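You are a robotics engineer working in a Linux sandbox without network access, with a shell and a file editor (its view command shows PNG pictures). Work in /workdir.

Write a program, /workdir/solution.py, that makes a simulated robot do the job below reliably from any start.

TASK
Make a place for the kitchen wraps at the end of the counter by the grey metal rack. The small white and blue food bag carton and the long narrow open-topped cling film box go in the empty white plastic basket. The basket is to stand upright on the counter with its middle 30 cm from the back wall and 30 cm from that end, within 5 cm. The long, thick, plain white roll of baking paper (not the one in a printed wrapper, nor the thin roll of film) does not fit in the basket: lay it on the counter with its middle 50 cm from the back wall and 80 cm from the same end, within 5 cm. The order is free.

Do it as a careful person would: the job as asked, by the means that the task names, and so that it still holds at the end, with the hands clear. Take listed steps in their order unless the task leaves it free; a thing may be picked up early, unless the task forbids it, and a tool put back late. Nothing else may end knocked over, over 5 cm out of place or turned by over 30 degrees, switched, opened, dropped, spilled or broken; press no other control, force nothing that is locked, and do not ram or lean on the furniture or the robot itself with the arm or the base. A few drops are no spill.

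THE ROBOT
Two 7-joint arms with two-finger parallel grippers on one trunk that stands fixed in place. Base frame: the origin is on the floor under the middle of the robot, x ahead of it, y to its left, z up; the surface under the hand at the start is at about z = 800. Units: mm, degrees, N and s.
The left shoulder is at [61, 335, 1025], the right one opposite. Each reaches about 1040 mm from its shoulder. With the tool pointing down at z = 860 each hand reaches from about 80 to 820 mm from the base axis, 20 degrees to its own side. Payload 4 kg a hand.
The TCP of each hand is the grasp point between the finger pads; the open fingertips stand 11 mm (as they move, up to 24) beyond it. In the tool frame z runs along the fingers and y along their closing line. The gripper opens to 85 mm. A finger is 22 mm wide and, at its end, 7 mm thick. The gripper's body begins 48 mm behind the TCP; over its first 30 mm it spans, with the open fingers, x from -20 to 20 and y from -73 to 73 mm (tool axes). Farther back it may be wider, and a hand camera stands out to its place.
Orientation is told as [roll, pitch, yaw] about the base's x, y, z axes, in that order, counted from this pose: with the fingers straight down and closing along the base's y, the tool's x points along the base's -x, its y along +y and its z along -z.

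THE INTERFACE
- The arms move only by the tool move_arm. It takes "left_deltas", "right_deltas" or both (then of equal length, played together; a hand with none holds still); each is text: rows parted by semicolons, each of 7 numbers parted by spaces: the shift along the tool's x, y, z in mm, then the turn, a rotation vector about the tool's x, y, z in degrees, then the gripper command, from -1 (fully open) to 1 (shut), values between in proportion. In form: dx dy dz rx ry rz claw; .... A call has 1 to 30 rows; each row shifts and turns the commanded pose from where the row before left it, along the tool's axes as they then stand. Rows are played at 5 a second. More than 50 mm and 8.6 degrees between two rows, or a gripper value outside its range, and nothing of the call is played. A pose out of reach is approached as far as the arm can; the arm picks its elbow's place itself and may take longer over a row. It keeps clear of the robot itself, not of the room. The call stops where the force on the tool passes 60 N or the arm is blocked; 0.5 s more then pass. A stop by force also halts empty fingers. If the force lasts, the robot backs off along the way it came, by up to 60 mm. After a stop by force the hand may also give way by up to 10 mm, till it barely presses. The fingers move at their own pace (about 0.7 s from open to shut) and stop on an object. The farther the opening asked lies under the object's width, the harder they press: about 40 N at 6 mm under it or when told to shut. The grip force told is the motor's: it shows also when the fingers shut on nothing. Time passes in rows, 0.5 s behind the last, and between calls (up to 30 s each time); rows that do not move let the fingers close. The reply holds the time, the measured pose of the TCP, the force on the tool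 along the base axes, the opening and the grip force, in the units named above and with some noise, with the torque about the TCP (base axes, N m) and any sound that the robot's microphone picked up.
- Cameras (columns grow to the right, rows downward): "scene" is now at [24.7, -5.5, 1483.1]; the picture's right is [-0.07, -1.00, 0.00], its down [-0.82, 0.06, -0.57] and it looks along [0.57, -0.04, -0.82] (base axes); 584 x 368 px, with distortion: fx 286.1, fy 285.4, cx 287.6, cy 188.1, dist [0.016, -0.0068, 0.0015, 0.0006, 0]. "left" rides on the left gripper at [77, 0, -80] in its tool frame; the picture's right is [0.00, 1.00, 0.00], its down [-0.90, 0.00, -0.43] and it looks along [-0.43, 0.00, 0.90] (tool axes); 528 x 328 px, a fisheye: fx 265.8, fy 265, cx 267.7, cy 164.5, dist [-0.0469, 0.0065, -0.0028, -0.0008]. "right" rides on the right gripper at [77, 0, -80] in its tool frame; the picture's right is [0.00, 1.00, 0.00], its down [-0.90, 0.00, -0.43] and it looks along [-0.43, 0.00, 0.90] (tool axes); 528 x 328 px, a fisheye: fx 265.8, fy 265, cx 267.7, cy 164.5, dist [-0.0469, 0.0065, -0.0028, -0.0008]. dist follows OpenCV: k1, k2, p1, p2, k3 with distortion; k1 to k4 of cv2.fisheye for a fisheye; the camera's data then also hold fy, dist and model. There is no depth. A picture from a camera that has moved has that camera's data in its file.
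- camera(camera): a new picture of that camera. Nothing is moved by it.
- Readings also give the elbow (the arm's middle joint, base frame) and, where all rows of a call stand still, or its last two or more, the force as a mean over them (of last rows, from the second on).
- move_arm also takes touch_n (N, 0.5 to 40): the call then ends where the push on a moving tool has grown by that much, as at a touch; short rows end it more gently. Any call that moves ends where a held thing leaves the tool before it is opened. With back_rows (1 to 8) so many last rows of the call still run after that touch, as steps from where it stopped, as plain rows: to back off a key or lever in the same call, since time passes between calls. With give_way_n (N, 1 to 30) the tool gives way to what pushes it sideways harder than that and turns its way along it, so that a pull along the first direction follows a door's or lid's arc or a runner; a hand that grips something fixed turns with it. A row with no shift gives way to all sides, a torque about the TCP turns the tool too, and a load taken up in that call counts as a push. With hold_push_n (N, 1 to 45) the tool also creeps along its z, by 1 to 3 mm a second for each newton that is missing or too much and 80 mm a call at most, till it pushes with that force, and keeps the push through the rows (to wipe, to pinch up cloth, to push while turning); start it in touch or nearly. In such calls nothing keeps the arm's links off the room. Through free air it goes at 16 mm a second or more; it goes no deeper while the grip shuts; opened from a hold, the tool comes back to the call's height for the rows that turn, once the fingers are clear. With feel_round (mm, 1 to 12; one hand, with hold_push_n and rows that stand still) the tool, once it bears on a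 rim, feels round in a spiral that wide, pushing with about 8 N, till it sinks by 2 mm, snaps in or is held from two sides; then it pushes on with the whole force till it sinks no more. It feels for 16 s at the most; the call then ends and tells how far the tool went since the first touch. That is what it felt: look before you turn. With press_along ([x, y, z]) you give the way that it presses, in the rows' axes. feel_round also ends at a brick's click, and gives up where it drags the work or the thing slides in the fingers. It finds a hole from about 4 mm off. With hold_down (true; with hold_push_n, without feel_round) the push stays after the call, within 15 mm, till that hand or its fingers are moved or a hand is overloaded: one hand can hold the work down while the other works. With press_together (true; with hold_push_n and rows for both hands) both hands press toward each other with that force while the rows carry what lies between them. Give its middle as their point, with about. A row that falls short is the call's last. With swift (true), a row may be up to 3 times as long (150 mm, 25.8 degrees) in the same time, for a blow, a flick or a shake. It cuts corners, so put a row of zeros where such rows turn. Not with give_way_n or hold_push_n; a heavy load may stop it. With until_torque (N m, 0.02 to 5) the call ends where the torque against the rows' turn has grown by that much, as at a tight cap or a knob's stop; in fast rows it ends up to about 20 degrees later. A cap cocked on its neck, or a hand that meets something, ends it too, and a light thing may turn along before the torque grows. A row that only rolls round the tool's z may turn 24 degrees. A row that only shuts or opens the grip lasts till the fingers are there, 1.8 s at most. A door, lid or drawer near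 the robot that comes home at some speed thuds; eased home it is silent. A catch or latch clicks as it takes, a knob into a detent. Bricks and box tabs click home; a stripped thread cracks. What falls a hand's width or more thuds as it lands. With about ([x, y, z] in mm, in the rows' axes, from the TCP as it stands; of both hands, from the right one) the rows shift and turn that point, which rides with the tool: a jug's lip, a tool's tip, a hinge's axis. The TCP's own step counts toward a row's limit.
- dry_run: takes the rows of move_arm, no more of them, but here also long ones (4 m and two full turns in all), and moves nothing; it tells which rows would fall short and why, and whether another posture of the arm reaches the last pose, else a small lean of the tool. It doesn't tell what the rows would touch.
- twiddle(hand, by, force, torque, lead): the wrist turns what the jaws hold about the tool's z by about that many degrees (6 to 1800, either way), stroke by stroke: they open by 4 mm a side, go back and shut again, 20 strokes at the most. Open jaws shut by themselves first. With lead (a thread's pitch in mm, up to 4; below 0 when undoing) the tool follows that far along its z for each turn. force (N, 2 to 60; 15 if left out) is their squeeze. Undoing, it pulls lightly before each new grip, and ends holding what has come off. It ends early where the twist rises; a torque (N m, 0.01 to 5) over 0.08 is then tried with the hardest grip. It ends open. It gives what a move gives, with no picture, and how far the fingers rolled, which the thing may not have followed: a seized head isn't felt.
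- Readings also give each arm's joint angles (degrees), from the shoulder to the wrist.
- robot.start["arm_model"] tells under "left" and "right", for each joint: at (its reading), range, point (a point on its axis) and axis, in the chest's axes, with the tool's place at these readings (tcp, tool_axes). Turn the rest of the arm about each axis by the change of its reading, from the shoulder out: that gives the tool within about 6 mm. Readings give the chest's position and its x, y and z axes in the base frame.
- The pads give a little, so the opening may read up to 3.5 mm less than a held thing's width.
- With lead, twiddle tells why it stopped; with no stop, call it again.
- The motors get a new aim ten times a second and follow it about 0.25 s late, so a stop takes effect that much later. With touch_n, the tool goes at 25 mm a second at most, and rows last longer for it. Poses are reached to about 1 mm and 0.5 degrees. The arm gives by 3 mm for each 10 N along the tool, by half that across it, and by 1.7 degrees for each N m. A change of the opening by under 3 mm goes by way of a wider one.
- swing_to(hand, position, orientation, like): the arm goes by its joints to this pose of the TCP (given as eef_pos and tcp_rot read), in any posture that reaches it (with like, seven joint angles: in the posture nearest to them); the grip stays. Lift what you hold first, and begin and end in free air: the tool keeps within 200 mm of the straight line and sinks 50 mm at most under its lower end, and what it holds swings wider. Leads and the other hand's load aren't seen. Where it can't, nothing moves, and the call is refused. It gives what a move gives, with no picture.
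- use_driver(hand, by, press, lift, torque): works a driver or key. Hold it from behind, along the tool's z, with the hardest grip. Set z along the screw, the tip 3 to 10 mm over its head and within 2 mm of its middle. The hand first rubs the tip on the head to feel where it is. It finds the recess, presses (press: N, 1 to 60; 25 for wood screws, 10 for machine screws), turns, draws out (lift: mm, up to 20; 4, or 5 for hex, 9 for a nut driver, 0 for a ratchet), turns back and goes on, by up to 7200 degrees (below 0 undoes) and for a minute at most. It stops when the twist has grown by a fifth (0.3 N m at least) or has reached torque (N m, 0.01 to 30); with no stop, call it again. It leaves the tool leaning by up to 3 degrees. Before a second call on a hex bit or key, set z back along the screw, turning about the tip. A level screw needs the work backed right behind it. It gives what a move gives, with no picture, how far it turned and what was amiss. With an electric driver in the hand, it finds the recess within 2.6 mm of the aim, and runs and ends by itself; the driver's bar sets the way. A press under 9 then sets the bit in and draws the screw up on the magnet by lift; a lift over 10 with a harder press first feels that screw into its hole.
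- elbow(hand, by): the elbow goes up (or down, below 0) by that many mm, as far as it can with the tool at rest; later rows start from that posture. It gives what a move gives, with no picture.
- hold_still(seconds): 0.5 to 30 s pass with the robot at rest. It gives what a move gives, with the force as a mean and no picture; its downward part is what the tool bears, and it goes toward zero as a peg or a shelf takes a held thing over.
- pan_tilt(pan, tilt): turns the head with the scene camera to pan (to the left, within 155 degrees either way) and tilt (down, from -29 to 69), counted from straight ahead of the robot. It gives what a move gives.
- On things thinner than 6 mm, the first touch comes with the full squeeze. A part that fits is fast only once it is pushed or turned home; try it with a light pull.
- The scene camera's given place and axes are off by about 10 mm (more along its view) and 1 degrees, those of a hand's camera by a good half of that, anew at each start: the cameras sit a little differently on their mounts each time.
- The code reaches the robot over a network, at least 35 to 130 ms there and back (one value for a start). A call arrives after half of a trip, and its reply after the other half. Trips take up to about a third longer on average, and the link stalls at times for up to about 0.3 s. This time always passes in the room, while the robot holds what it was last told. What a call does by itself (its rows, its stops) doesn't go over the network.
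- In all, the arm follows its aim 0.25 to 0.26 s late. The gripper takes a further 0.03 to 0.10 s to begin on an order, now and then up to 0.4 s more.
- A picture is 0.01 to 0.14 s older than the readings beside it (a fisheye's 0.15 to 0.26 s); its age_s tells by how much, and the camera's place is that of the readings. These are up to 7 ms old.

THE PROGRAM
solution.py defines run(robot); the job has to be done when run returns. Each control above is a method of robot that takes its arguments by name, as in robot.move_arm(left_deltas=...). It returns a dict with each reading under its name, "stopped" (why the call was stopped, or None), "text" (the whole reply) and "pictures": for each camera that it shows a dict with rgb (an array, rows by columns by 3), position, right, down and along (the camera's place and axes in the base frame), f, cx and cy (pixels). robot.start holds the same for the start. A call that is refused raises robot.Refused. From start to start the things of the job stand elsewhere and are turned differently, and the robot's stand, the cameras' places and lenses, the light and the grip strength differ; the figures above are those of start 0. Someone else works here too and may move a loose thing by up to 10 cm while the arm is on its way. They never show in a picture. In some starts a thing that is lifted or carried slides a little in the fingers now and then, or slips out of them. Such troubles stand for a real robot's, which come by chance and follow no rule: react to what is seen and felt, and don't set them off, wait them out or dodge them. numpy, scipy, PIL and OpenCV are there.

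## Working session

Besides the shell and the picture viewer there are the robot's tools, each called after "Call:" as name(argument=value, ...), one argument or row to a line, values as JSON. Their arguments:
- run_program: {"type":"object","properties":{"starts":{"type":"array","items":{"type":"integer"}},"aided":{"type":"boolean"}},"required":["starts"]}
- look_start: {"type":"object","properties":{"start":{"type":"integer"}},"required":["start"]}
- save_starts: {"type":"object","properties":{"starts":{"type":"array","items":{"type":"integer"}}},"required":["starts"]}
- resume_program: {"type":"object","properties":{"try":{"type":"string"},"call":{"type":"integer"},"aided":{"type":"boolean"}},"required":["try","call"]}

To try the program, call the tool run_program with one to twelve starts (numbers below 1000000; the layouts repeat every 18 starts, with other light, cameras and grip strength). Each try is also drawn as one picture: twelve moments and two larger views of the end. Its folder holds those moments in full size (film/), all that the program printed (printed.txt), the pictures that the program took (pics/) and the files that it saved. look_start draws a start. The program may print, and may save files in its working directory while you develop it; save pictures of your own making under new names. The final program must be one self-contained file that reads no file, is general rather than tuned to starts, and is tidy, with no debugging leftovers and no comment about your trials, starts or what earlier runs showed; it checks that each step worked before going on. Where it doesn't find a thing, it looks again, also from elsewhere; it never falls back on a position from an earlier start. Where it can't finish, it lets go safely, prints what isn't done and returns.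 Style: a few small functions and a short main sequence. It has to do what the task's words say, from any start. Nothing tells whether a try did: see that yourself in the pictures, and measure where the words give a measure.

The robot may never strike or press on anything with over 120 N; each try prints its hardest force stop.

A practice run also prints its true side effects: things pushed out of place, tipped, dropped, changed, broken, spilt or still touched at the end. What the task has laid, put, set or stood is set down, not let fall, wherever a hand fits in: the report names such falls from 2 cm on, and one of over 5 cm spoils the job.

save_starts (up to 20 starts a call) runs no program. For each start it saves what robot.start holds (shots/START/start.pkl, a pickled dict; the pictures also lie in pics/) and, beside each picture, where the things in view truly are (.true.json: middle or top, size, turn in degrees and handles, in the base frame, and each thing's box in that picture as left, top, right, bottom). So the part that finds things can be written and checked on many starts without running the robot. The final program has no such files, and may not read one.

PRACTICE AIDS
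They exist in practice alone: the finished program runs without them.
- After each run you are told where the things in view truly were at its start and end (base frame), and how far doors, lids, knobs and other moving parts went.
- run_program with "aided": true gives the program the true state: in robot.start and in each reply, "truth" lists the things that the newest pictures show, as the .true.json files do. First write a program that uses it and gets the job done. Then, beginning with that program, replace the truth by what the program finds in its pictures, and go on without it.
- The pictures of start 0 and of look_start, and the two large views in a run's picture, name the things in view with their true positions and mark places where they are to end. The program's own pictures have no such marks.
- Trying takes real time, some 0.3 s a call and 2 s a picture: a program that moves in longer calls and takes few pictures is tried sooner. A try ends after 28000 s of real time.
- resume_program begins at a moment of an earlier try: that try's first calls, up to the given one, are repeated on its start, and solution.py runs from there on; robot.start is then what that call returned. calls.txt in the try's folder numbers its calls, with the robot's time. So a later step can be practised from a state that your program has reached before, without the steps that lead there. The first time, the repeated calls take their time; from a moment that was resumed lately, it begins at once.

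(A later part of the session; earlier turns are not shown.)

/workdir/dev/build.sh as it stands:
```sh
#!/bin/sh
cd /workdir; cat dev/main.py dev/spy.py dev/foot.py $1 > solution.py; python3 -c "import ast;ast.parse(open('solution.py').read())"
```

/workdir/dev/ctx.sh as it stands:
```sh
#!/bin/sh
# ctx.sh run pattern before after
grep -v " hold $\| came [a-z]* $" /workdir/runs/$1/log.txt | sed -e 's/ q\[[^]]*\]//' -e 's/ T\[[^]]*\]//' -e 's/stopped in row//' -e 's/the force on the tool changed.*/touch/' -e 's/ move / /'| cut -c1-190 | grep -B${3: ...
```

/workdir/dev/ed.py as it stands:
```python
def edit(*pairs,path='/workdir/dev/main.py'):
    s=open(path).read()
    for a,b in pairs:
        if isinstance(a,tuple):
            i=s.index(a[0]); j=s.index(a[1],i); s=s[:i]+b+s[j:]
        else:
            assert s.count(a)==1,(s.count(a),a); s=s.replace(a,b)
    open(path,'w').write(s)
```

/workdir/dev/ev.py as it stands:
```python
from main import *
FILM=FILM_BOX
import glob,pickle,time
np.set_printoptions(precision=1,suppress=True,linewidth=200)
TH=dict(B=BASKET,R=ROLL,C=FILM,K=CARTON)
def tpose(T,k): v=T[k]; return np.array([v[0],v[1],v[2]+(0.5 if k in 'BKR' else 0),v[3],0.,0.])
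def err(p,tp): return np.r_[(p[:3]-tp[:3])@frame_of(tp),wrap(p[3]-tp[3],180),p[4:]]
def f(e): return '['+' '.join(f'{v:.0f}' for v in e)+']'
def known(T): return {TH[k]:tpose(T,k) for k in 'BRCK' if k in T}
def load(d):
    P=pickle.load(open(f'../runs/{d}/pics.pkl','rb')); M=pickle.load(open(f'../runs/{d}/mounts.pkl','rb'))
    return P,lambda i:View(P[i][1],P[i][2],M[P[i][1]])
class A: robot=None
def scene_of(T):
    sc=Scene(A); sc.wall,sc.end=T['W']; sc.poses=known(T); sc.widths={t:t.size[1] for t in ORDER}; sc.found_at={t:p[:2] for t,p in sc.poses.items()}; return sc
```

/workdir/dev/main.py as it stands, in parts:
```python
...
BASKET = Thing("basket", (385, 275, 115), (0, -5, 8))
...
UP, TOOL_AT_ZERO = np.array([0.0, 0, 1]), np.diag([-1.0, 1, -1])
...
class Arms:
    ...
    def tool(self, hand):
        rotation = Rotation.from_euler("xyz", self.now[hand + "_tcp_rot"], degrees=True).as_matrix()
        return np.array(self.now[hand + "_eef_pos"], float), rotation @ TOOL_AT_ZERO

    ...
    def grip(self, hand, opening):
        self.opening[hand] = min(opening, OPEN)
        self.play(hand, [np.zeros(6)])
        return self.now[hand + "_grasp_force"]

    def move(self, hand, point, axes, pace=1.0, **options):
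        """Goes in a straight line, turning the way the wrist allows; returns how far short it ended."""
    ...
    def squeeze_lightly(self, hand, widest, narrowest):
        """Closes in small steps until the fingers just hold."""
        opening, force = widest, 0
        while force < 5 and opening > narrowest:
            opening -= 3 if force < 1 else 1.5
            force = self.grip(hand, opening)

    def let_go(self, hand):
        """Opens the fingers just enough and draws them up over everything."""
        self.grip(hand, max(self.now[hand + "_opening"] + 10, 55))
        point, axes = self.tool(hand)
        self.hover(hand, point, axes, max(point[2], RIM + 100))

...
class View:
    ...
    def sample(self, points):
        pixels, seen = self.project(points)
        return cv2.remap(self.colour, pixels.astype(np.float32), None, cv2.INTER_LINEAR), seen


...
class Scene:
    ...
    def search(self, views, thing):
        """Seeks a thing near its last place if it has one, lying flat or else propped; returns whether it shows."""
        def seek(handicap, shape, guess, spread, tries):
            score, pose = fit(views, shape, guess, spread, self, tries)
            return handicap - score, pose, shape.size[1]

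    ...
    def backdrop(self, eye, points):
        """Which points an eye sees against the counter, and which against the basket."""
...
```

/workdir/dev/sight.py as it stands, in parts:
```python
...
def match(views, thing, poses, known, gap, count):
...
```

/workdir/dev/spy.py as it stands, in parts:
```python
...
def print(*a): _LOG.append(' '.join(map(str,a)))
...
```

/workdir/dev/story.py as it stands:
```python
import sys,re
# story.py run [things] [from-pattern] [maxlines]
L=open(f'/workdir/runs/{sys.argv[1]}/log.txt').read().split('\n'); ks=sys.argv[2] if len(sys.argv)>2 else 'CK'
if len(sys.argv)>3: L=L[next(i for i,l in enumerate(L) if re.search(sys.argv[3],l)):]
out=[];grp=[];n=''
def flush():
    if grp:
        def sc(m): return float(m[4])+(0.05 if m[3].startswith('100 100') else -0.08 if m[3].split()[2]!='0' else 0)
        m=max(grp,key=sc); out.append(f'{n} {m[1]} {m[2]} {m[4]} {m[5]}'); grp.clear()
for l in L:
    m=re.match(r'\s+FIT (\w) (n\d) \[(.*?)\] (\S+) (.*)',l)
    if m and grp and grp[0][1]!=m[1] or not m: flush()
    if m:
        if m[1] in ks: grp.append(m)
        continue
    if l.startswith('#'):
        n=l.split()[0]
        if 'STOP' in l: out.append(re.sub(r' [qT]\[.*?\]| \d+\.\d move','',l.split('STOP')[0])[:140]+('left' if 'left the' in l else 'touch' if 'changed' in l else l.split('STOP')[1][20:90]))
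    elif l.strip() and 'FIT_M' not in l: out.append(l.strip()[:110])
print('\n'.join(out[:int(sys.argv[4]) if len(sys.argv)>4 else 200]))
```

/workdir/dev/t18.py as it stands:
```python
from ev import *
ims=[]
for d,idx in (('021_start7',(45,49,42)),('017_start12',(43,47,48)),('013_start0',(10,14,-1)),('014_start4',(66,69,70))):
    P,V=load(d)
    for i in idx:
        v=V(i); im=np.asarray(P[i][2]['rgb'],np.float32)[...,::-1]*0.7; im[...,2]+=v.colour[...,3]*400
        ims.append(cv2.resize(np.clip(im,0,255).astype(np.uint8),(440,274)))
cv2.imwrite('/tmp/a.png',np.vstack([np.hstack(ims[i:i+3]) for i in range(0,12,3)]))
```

View /tmp/a.png

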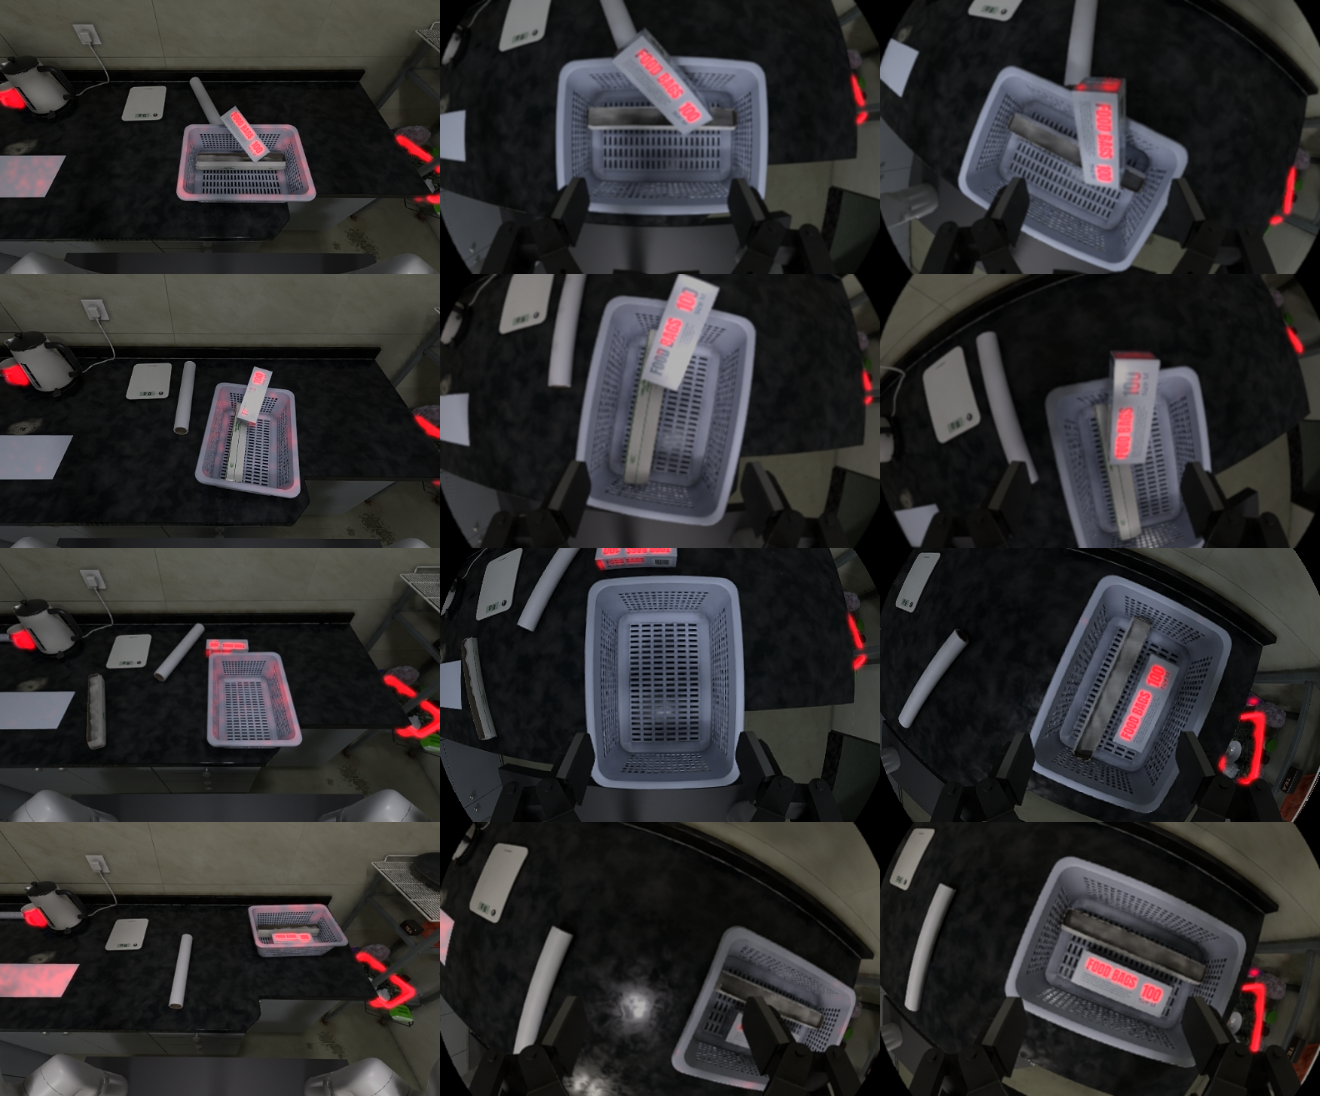

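```bash
cd /workdir/dev && python3 - <<'E'
from ed import edit
edit(
(('    red, green, blue = cv2.split(rgb)','class View:'),'''    paper = cv2.morphologyEx(rgb, cv2.MORPH_CLOSE, np.ones((15, 15)))
    blueness = np.diff(rgb / paper).min(-1) * paper[..., 1]
    return cv2.GaussianBlur(np.clip(blueness / 3.5 - 1, 0, 1), (0, 0), 2.5)


'''),
(('        (core, _), (inner, seen)','        shown = shown + seen.sum(2)'),'''        (inner, seen), (outer, also) = view.sample(edge - gap * out), view.sample(edge + gap * out)
        seen, step = seen & also, (inner - outer)[..., :3]
        contrast = step @ np.float32(thing.on_counter)
        if thing is not BASKET:
            on_counter, on_basket = scene.backdrop(view.eye, edge)
            seen &= on_counter | on_basket
            contrast = np.where(on_basket, step @ np.float32(thing.on_basket), contrast)
        ink = view.sample(edge - 20 * out)[0][..., 3].mean(1, keepdims=True) if thing.printed else 0
        votes = votes + ((np.tanh(contrast) + thing.printed * np.tanh(20 * ink - 1)) * seen).reshape(-1, 4, count).sum(2)
'''),
('shown = shown + seen.sum(2)','shown = shown + seen.reshape(-1, 4, count).sum(2)'),
('printed=-0.3)','printed=-0.1)'),('printed=0.3)','printed=0.2)'),
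)
E
python3 t18.py
cat > t19.py <<'E'
from ev import *
import main,sys,re,os
def groups(d):
    """view groups used by the program, from the log"""
    P,V=load(d); n=0; seen=set()
    for l in open(f'../runs/{d}/log.txt'):
        if l[0]=='#': n=int(l.split()[0][1:])
        m=re.match(r'\s+FIT (\w) n(\d) ',l)
        if m and m[2]!='1' and (n,m[1]) not in seen:
            seen.add((n,m[1])); i=max(j for j,p in enumerate(P) if p[0]<=n); yield m[1],n,P[i][3],(lambda i=i,c=int(m[2]):[V(j) for j in range(i-c+1,i+1)])
def trial(k,T,views,block=False,last=True):
    sc=scene_of(T); th=TH[k]; tp=tpose(T,k); log=[]
    if last: sc.poses[th]=tp+(50,-50,0,30,0,0)
    else: del sc.poses[th]
    if block:
        occ=sc.occupied; sc.occupied=lambda p,but:occ(p,but)+(np.linalg.norm(p[:,:2]-tp[:2],axis=1)<block)
    old=main.cheapest
    def ch(o): r=old(o); log.append(r); return r
    main.cheapest=ch; sc.search(views,th); main.cheapest=old
    return -log[-1][0],err(log[-1][1],tp),log[-1][2]
if __name__=='__main__':
  for a in sys.argv[2:]:
    d,*rng=a.split(':'); lo,hi=map(int,rng) if rng else (0,9999)
    for k,n,T,views in groups(d):
        if k not in sys.argv[1] or not lo<=n<=hi: continue
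        vs=views(); t=time.time(); s,e,w=trial(k,T,vs); t=time.time()-t; s2,e2,_=trial(k,T,vs,90,len(vs)<5)
        print(d,n,k,f'n{len(vs)}',T[k][2:],f'{s:.2f}',f(e),w,f'| false {s2:.2f}',f(e2[:4]),f'{t:.0f}s',flush=True)
E
python3 t19.py K 021_start7:140:300 > /tmp/o1 & python3 t19.py K 017_start12:170:260 014_start4:280:290 020_start12:200:250 > /tmp/o2; wait; cat /tmp/o1 /tmp/o2
```

```text
021_start7 146 K n5 (923, -150, 40, 166) 0.74 [-1 0 3 -2 35 22] 64 | false 0.55 [-616 -604 22 -39] 8s
021_start7 155 K n3 (923, -150, 40, 166) 0.77 [-2 0 4 0 35 21] 64 | false 0.49 [125 -30 -14 -24] 6s
021_start7 184 K n5 (919, -133, 41, 160) 0.64 [-1 -0 3 -1 31 28] 64 | false 0.45 [-714 -400 -5 78] 10s
021_start7 200 K n5 (919, -133, 41, 160) 0.73 [-0 -1 3 -2 29 27] 64 | false 0.54 [-92 -59 37 63] 9s
021_start7 207 K n2 (919, -133, 41, 160) 0.56 [19 -62 -16 43 -2 1] 64 | false 0.52 [113 -52 -82 -46] 3s
021_start7 229 K n5 (919, -133, 41, 160) 0.66 [-0 0 1 -0 28 28] 64 | false 0.43 [-684 -386 -7 71] 9s
021_start7 238 K n3 (919, -133, 41, 160) 0.79 [-1 1 0 -3 28 24] 64 | false 0.48 [145 79 -93 43] 6s
021_start7 260 K n5 (919, -133, 41, 160) 0.66 [-1 -1 3 -1 31 28] 64 | false 0.49 [-94 -55 22 48] 9s
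021_start7 276 K n5 (919, -133, 41, 160) 0.74 [-0 -1 3 -1 29 29] 64 | false 0.53 [-86 -58 37 58] 7s
021_start7 283 K n2 (919, -133, 41, 160) 0.56 [17 -63 -20 43 -1 3] 64 | false 0.56 [113 -52 -82 -46] 3s
017_start12 179 K n5 (921, -22, 29) 0.69 [-3 -3 17 2 -8 4] 64 | false 0.40 [-201 744 26 -44] 10s
017_start12 185 K n2 (921, -22, 29) 0.66 [0 -2 7 -0 -33 -2] 64 | false 0.54 [-157 -2 -44 16] 4s
017_start12 201 K n5 (921, -22, 29) 0.76 [-1 -3 14 2 -3 -8] 53 | false 0.42 [67 -61 32 -82] 8s
017_start12 207 K n2 (921, -22, 29) 0.65 [0 -2 5 0 -32 -2] 64 | false 0.59 [-133 -1 1 11] 3s
017_start12 223 K n5 (921, -22, 29) 0.58 [-3 -4 16 3 -12 6] 64 | false 0.45 [-190 736 -3 -43] 11s
017_start12 230 K n2 (921, -22, 29) 0.31 [-121 42 -84 14 0 0] 53 | false 0.30 [-121 42 -84 14] 3s
017_start12 248 K n5 (921, -22, 29) 0.70 [-3 -4 19 2 -5 -9] 53 | false 0.45 [-294 -104 34 -65] 8s
017_start12 254 K n2 (921, -22, 29) 0.67 [1 -2 8 0 -33 -1] 64 | false 0.55 [-159 -3 -48 16] 4s
014_start4 283 K n5 (830, -88, 0) 0.76 [1 0 2 -0 0 0] 64 | false 0.49 [-1103 116 127 50] 3s
014_start4 289 K n2 (830, -88, 0) 1.18 [2 1 2 -0 0 0] 64 | false 0.61 [67 -60 2 -86] 1s
020_start12 208 K n5 (836, -8, 90, 64) 0.79 [-3 -1 1 1 0 0] 53 | false 0.52 [66 62 -4 88] 2s
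020_start12 214 K n2 (836, -8, 90, 64) 0.95 [-1 -0 1 -0 0 0] 53 | false 0.49 [61 67 5 -88] 1s
020_start12 240 K n5 (836, -7, 90, 64) 0.72 [-3 -0 1 0 0 0] 53 | false 0.43 [99 840 81 -66] 2s
020_start12 246 K n2 (836, -7, 90, 64) 0.91 [-0 -1 1 -0 0 0] 53 | false 0.42 [94 -4 -4 -3] 1s
```

View /tmp/a.png

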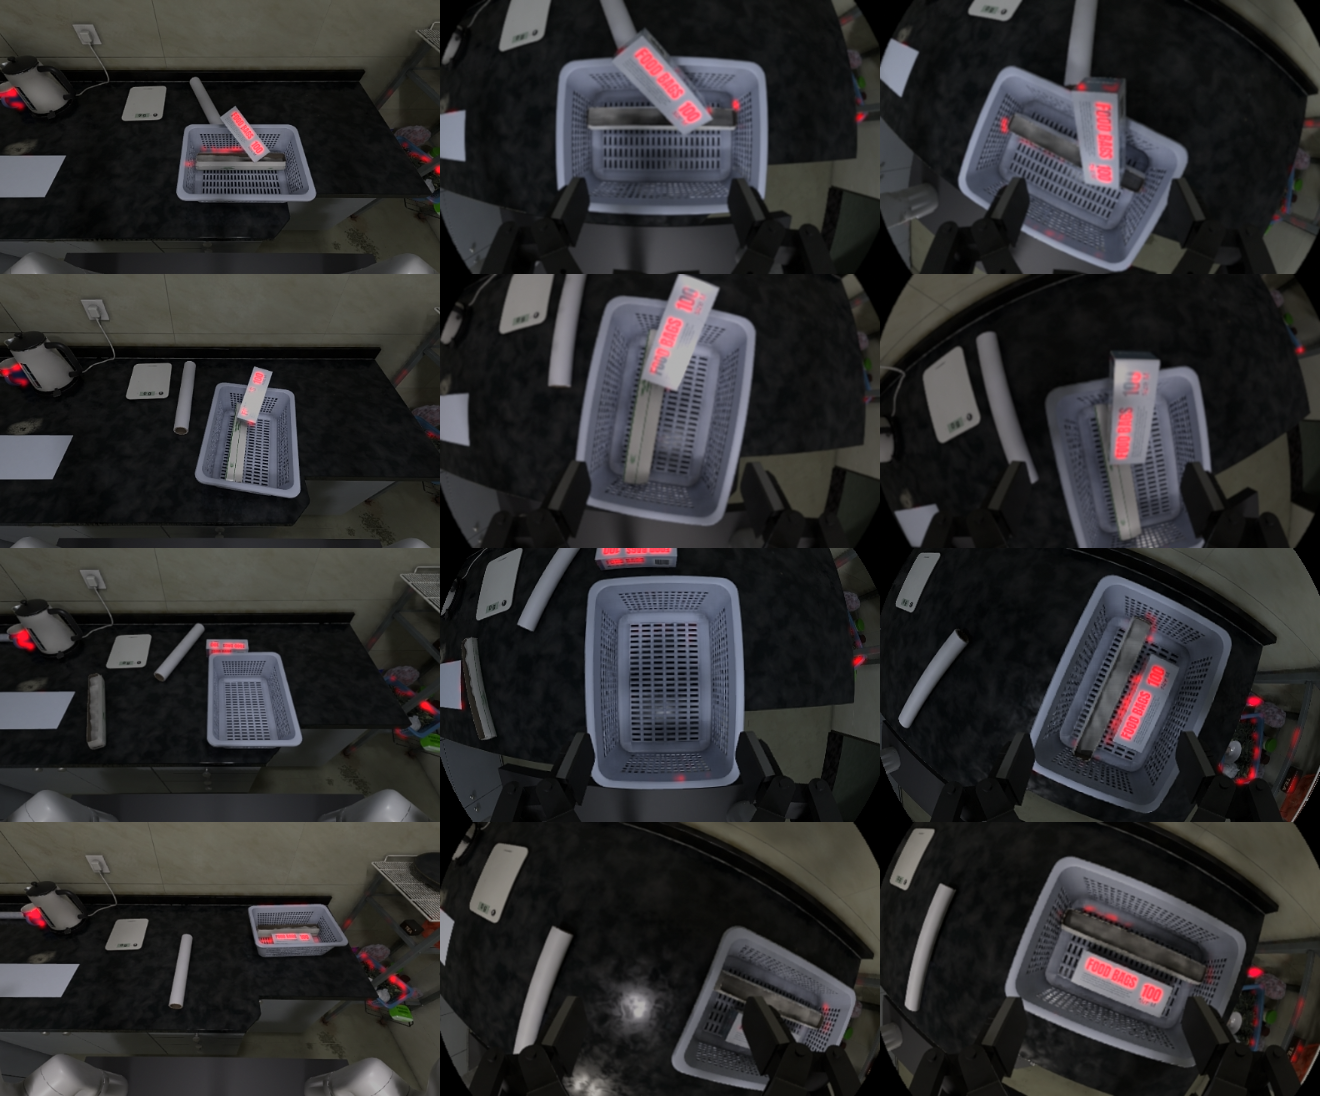

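```bash
cd /workdir/dev && python3 - <<'E'
from ed import edit
edit(
('''    blueness = np.diff(rgb / paper).min(-1) * paper[..., 1]
    return cv2.GaussianBlur(np.clip(blueness / 3.5 - 1, 0, 1), (0, 0), 2.5)''','''    red, green, blue = cv2.split(rgb / paper * paper[..., 1:2])
    blueness = np.minimum(green - red - 0.35 * (blue - green), blue - green)
    return cv2.GaussianBlur(np.clip(blueness / 2.5 - 1, 0, 1), (0, 0), 2.5)'''),
)
E
python3 t19.py K 021_start7:140:210 017_start12:170:210 012_start0:0:120 012_start29:0:140 014_start8 > /tmp/o1 & python3 t19.py KR 013_start0 014_start3:0:45 014_start5:0:45 014_start34:0:45 012_start2:0:45 012_start6:0:45 014_start1:0:45 > /tmp/o2; wait; cat /tmp/o1 /tmp/o2 | cut -c1-110; ./build.sh dev/drop.py
```

```text
021_start7 146 K n5 (923, -150, 40, 166) 0.75 [-1 1 2 -2 35 22] 64 | false 0.56 [-615 -603 23 -38] 7s
021_start7 155 K n3 (923, -150, 40, 166) 0.77 [-2 0 4 -0 34 20] 64 | false 0.49 [117 -49 -22 -35] 4s
021_start7 184 K n5 (919, -133, 41, 160) 0.64 [-0 -0 3 -2 30 26] 64 | false 0.49 [-707 -397 6 76] 7s
021_start7 200 K n5 (919, -133, 41, 160) 0.75 [-0 -1 3 -1 29 28] 64 | false 0.54 [-92 -59 35 65] 8s
021_start7 207 K n2 (919, -133, 41, 160) 0.58 [17 -64 -11 43 1 1] 64 | false 0.57 [88 -38 -82 -49] 4s
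017_start12 179 K n5 (921, -22, 29) 0.72 [-3 -4 19 2 -5 -9] 53 | false 0.42 [-203 736 33 -42] 12s
017_start12 185 K n2 (921, -22, 29) 0.67 [2 -2 7 -0 -33 -1] 64 | false 0.56 [-158 -1 -46 15] 4s
017_start12 201 K n5 (921, -22, 29) 0.78 [-3 -4 18 2 -8 3] 64 | false 0.45 [66 -61 19 -86] 9s
017_start12 207 K n2 (921, -22, 29) 0.66 [1 -2 8 -0 -31 -1] 64 | false 0.57 [-157 -3 -44 16] 3s
012_start0 41 K n5 (826, 89, 0) 1.06 [1 -1 0 -0 0 0] 64 | false 0.54 [71 -59 6 -85] 3s
012_start0 86 K n5 (826, 89, 0) 1.06 [1 -2 0 -0 0 0] 64 | false 0.48 [119 -9 0 -7] 3s
012_start0 114 K n5 (826, 89, 0) 1.10 [2 -2 0 -0 0 0] 64 | false 0.55 [64 64 6 -89] 3s
012_start29 41 K n5 (826, 161, 0) 0.92 [-2 -1 0 0 0 0] 64 | false 0.45 [69 -58 0 -81] 4s
012_start29 128 K n5 (830, -89, 0) 0.83 [1 1 2 0 0 0] 64 | false 0.54 [-93 3 34 -2] 2s
014_start8 40 K n5 (826, 133, 0) 0.99 [0 -4 0 1 0 0] 64 | false 0.48 [65 -62 0 -87] 3s
014_start8 75 K n2 (826, 133, 0) 1.14 [1 -1 0 1 0 0] 64 | false 0.63 [-72 -58 -19 79] 1s
014_start8 108 K n2 (830, -2, 0) 1.13 [1 1 2 1 0 0] 64 | false 0.57 [66 -61 8 -89] 1s
014_start8 177 K n5 (830, -2, 0) 0.90 [3 -0 8 1 0 0] 53 | false 0.60 [-92 7 41 4] 2s
013_start0 40 R n5 (825, -25, 0) 0.94 [-0 3 0 0 0 0] 51 | false 0.47 [-495 222 62 -65] 1s
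013_start0 40 K n5 (826, 89, 0) 1.06 [1 -2 0 -0 0 0] 64 | false 0.52 [71 -60 6 -85] 2s
013_start0 76 K n2 (826, 89, 0) 1.17 [1 -0 0 0 0 0] 64 | false 0.58 [112 -51 17 -76] 1s
013_start0 103 K n2 (830, 0, 0) 1.16 [1 -0 2 1 0 0] 64 | false 0.67 [-66 -61 2 88] 1s
013_start0 137 R n2 (825, -25, 0) 1.05 [1 1 0 0 0 0] 51 | false 0.44 [91 0 -7 2] 0s
013_start0 155 R n2 (825, -25, 0) 1.03 [1 1 0 1 0 0] 51 | false 0.54 [108 144 49 -67] 0s
013_start0 171 R n5 (825, -25, 0) 0.82 [-0 2 0 0 0 0] 51 | false 0.55 [-128 -47 109 -26] 1s
013_start0 171 K n5 (830, 1, 0) 0.90 [2 -0 2 -1 0 0] 64 | false 0.63 [-102 12 46 -3] 3s
014_start3 40 R n5 (825, 0, 0) 0.92 [0 2 0 0 0 0] 51 | false 0.54 [-318 183 31 38] 1s
014_start3 40 K n5 (826, -145, 0) 0.96 [-1 1 0 1 0 0] 64 | false 0.54 [71 -65 6 -83] 3s
014_start5 40 R n5 (825, -35, 0) 0.77 [0 2 0 -0 0 0] 51 | false 0.57 [-380 -49 53 47] 1s
014_start5 40 K n5 (826, 87, 0) 0.92 [1 -0 0 -1 0 0] 64 | false 0.50 [876 12 123 51] 3s
014_start34 40 R n5 (825, 68, 0) 0.93 [0 2 0 1 0 0] 51 | false 0.55 [313 432 80 27] 1s
014_start34 40 K n5 (826, -166, 0) 0.91 [-3 -2 0 0 0 0] 64 | false 0.51 [-125 -858 116 -52] 3s
012_start2 41 R n5 (825, -176, 0) 0.89 [-2 -2 0 0 0 0] 51 | false 0.59 [365 -236 51 41] 1s
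012_start2 41 K n5 (826, -176, 0) 0.95 [-3 1 0 1 0 0] 64 | false 0.50 [118 -9 0 -10] 3s
012_start6 41 R n5 (825, 0, 0) 0.95 [1 0 0 0 0 0] 51 | false 0.50 [99 2 0 1] 1s
012_start6 41 K n5 (826, 91, 0) 1.00 [0 -2 0 1 0 0] 64 | false 0.55 [67 -60 0 -86] 4s
014_start1 40 R n5 (825, 72, 0) 0.93 [0 -1 0 1 0 0] 51 | false 0.44 [141 139 0 62] 1s
014_start1 40 K n5 (826, 81, 0) 0.98 [1 -1 0 0 0 0] 64 | false 0.62 [610 167 129 50] 4s
```

```bash
cd /workdir/dev && python3 - <<'E'
from ed import edit
edit(
('''            rough = seek(0, thing''','''            x, y, *reach = (*self.poses[BASKET][:2], 280, 280) if last is None else (x, y, *reach)
            rough = seek(0, thing'''),
(('    def squeeze_lightly(','    def let_go('),'''    def squeeze_lightly(self, hand, widest, narrowest):
        """Closes in small steps until the fingers just hold, even when a small lift has let the thing settle."""
        opening = widest
        while (force := self.now[hand + "_grasp_force"]) < 4 and opening > narrowest:
            while force < 5 and opening > narrowest:
                opening -= 3 if force < 1 else 1.5
                force = self.grip(hand, opening)
            point, axes = self.tool(hand)
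            self.move(hand, point + 4 * UP, axes)

'''),
('arms.squeeze_lightly(hand, thing.size[1] + 12, thing.size[2] - 10)','arms.squeeze_lightly(hand, min(arms.opening[hand], 79), thing.size[2] - 10)'),
)
E
./build.sh dev/drop.py
```

```text
(no output)
```

Call:
run_program(
  starts=[7],
  aided=true,
)

```text
start 7: the program ran to its end; ended at 1277 s after 569 calls; force stops 0; side effects: none; picture: runs/022_start7/film.png
truly, at the start (base frame, mm): food bag carton middle [727.0, -163.0, 826.0], turned 119.0 degrees; white basket top [400.0, -72.0, 804.0], turned -90.0 degrees; cling film box middle [503.0, 376.0, 824.0], turned 114.0 degrees; white basket middle [400.0, -72.0, 857.0], turned -90.0 degrees; counter end top [630.0, -450.0, 800.0], turned -90.0 degrees; unwrapped baking paper roll middle [729.0, 50.0, 825.0], turned 21.0 degrees; black counter top [560.0, 440.0, 800.0], turned -90.0 degrees; carton flap middle [682.0, -82.0, 824.0], turned to 0.0 degrees (shut 0.0, open 170.0)
truly, at the end (base frame, mm): food bag carton middle [729.0, -370.0, 877.0], turned -91.0 degrees; white basket top [650.0, -397.0, 804.0], turned -91.0 degrees; cling film box middle [685.0, -397.0, 832.0], turned -91.0 degrees; white basket middle [650.0, -397.0, 857.0], turned -91.0 degrees; counter end top [630.0, -450.0, 800.0], turned -90.0 degrees; unwrapped baking paper roll middle [453.0, 103.0, 825.0], turned -19.0 degrees; black counter top [560.0, 440.0, 800.0], turned -90.0 degrees; large folded baking paper sheet middle [397.0, 750.0, 800.0], its own corners [[318.0, 570.0, 800.0], [318.0, 570.0, 800.0], [317.0, 930.0, 800.0], [317.0, 930.0, 800.0]], 52% lying open
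truly, parts that move: carton flap turns from 0 (shut) to 170 (open) degrees: 0 at the start, -0.9 to 0.4 on the way, 0 at the end; kitchen scale tare button slides from 0 (shut) to 2 (open) mm: -0 at the start, -0 to -0 on the way, -0 at the end; kettle switch turns from 0 (shut) to 14 (open) degrees: 0 at the start, 0 to 0 on the way, 0 at the end; kettle lid turns from 0 (shut) to 82 (open) degrees: -0 at the start, -0 to -0 on the way, -0 at the end; second drawer slides from 0 (shut) to 595 (open) mm: 0 at the start, 0 to 0 on the way, 0 at the end; third drawer slides from 0 (shut) to 595 (open) mm: 0 at the start, 0 to 0 on the way, 0 at the end
DROP clin (463, 192, 900, 90, 31, 201) Looking again: the cling film box slipped out. DROP food (491, -108, 923, -146, 40, 165) Looking again: the food bag carton slipped out. Looking again: the food bag carton slipped out. Looking again: the hand did not get above the food bag carton. Looking again: the hand did not get above the food bag carton. Looking again: the hand did not get above the food bag carton. Looking again: the fingers did not get down beside the food bag carton. Looking again: the hand did not get above the food bag carton. Looking again: the food bag carton has moved. Looking again: the food bag carton has moved. Looking again: the hand did not get above the food bag carton. Looking again: the food bag carton has moved. Looking again: the hand did not get above the food bag carton. Not in place: food bag carton. t=1277 cpu=277
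```

```bash
cd /workdir/dev && python3 story.py 022_start7 K "DROP food" 42 | grep -v TOP_SIDE; ./ctx.sh 022_start7 "BELOW K" 0 10 | sed -n '13,24p' | cut -c1-130; cat > ix.py <<'E'
import pickle,sys
P=pickle.load(open(f'/workdir/runs/{sys.argv[1]}/pics.pkl','rb'))
print(' '.join(f'{i}:{p[0]}{p[1][0]}' for i,p in enumerate(P) if int(sys.argv[2])<=p[0]<=int(sys.argv[3])))
E
python3 ix.py 022_start7 170 235
```

```text
DROP food (491, -108, 923, -146, 40, 165)
Looking again: the food bag carton slipped out.
#148 K n5 0.67 [358 -120 924 6 -17 -5] err[63 -84 45 -83]
CHOOSE_HOLD ('right', 0, 0)
#157 K n3 0.89 [443 -60 881 90 -3 -34] err[1 0 2 1]
CHOOSE_HOLD ('right', 0, 0)
BELOW K 0.73 119
Looking again: the food bag carton slipped out.
#189 K n5 0.70 [475 -60 883 89 -2 16] err[2 -2 6 0]
CHOOSE_HOLD ('left', 50, 24)
#199 K n3 0.87 [477 -58 877 90 -2 29] edge err[0 -0 0 1]
CHOOSE_HOLD ('left', 20, 0)
#201 l p[485 -59 946] r[30 16 100] F[-1.3 1.5 0.6] o73.2 g0.0 K(478, -59, 877, -91, 22, 78) C(438, -74, 832, -91, 2, 56) B(401, -74, 857, -9touch
Looking again: the hand did not get above the food bag carton.
#220 K n5 0.81 [483 -59 882 89 -2 13] err[1 -2 4 -0]
CHOOSE_HOLD ('left', 50, 24)
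#230 K n3 0.64 [501 -73 832 89 0 0] err[15 16 -46 0]
CHOOSE_HOLD ('left', 50, 0)
#232 l p[506 -74 924] r[0 51 89] F[0.4 -0.9 0.8] o83.6 g0.4 K(488, -55, 877, -91, 11, 68) C(443, -73, 832, -91, 2, 56) touch
Looking again: the hand did not get above the food bag carton.
#250 K n5 0.74 [486 -59 878 89 -1 15] err[0 0 1 -0]
CHOOSE_HOLD ('left', 50, 24)
#260 K n3 0.66 [501 -47 832 89 0 0] err[-12 15 -44 -0]
CHOOSE_HOLD ('left', 50, 0)
#262 l p[506 -48 925] r[0 50 89] F[-1.2 0.1 1.2] o83.0 g0.3 K(489, -56, 877, -91, 11, 68) touch
Looking again: the hand did not get above the food bag carton.
#280 K n5 0.77 [485 -55 880 88 1 11] err[2 -1 3 -1]
CHOOSE_HOLD ('left', 50, 24)
#290 K n3 0.85 [486 -53 879 88 0 16] err[0 0 2 -1]
CHOOSE_HOLD ('left', 50, 24)
BELOW K 0.79 61
#295 l p[494 -53 924] r[-14 50 78] F[0.2 0.0 0.8] o83.0 g0.2 K(487, -54, 877, -91, 14, 71) touch
Looking again: the fingers did not get down beside the food bag carton.
#313 K n5 0.81 [485 -54 881 89 -0 18] err[0 -1 4 -0]
CHOOSE_HOLD ('left', 50, 24)
#323 K n3 0.66 [501 -70 832 89 0 0] err[16 15 -44 0]
   BELOW K 0.73 119
#162 377.5 r p[434 -61 884] r[36 2 -90] F[0.1 -0.2 0.7] o85.0 g0.1 
#163 378.5 r p[434 -61 884] r[36 2 -90] F[0.2 0.5 0.1] o75.9 g0.1 
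#164 379.2 r p[434 -61 884] r[36 2 -90] F[0.7 -0.1 -0.1] o73.2 g0.1 C(437, -74, 832, -91, 2, 57) 
#165 380.5 r p[434 -61 884] r[36 2 -91] F[1.4 -0.4 1.6] o70.4 g1.1 K(441, -58, 879, -91, 36, 85) 
#166 381.7 r p[434 -61 884] r[36 2 -91] F[1.1 -0.2 1.3] o69.0 g1.1 C(436, -74, 832, -91, 2, 57) 
#167 383.0 r p[434 -61 884] r[36 2 -91] F[0.6 -1.2 2.2] o69.0 g3.7 K(441, -58, 879, -91, 36, 86) C(436, -74, 832, -91, 2, 56) 
#168 384.3 r p[433 -61 884] r[36 2 -91] F[0.4 -2.0 3.3] o68.5 g10.2 
#169 385.2 r p[434 -61 888] r[36 2 -91] F[-0.9 -1.9 0.7] o66.8 g5.8 K(441, -58, 880, -91, 38, 85) C(437, -74, 832, -91, 2, 56) 
#170 386.6 r p[433 -61 1028] r[36 2 -91] F[0.8 -0.8 -0.8] o65.4 g0.1 K(445, -58, 1010, -91, 31, 81) 
Looking again: the food bag carton slipped out.
--
45:175s 46:178l 47:181l 48:186r 49:189r 50:193l 51:196l 52:199l 53:206s 54:210l 55:213l 56:217r 57:220r 58:224l 59:227l 60:230l
```

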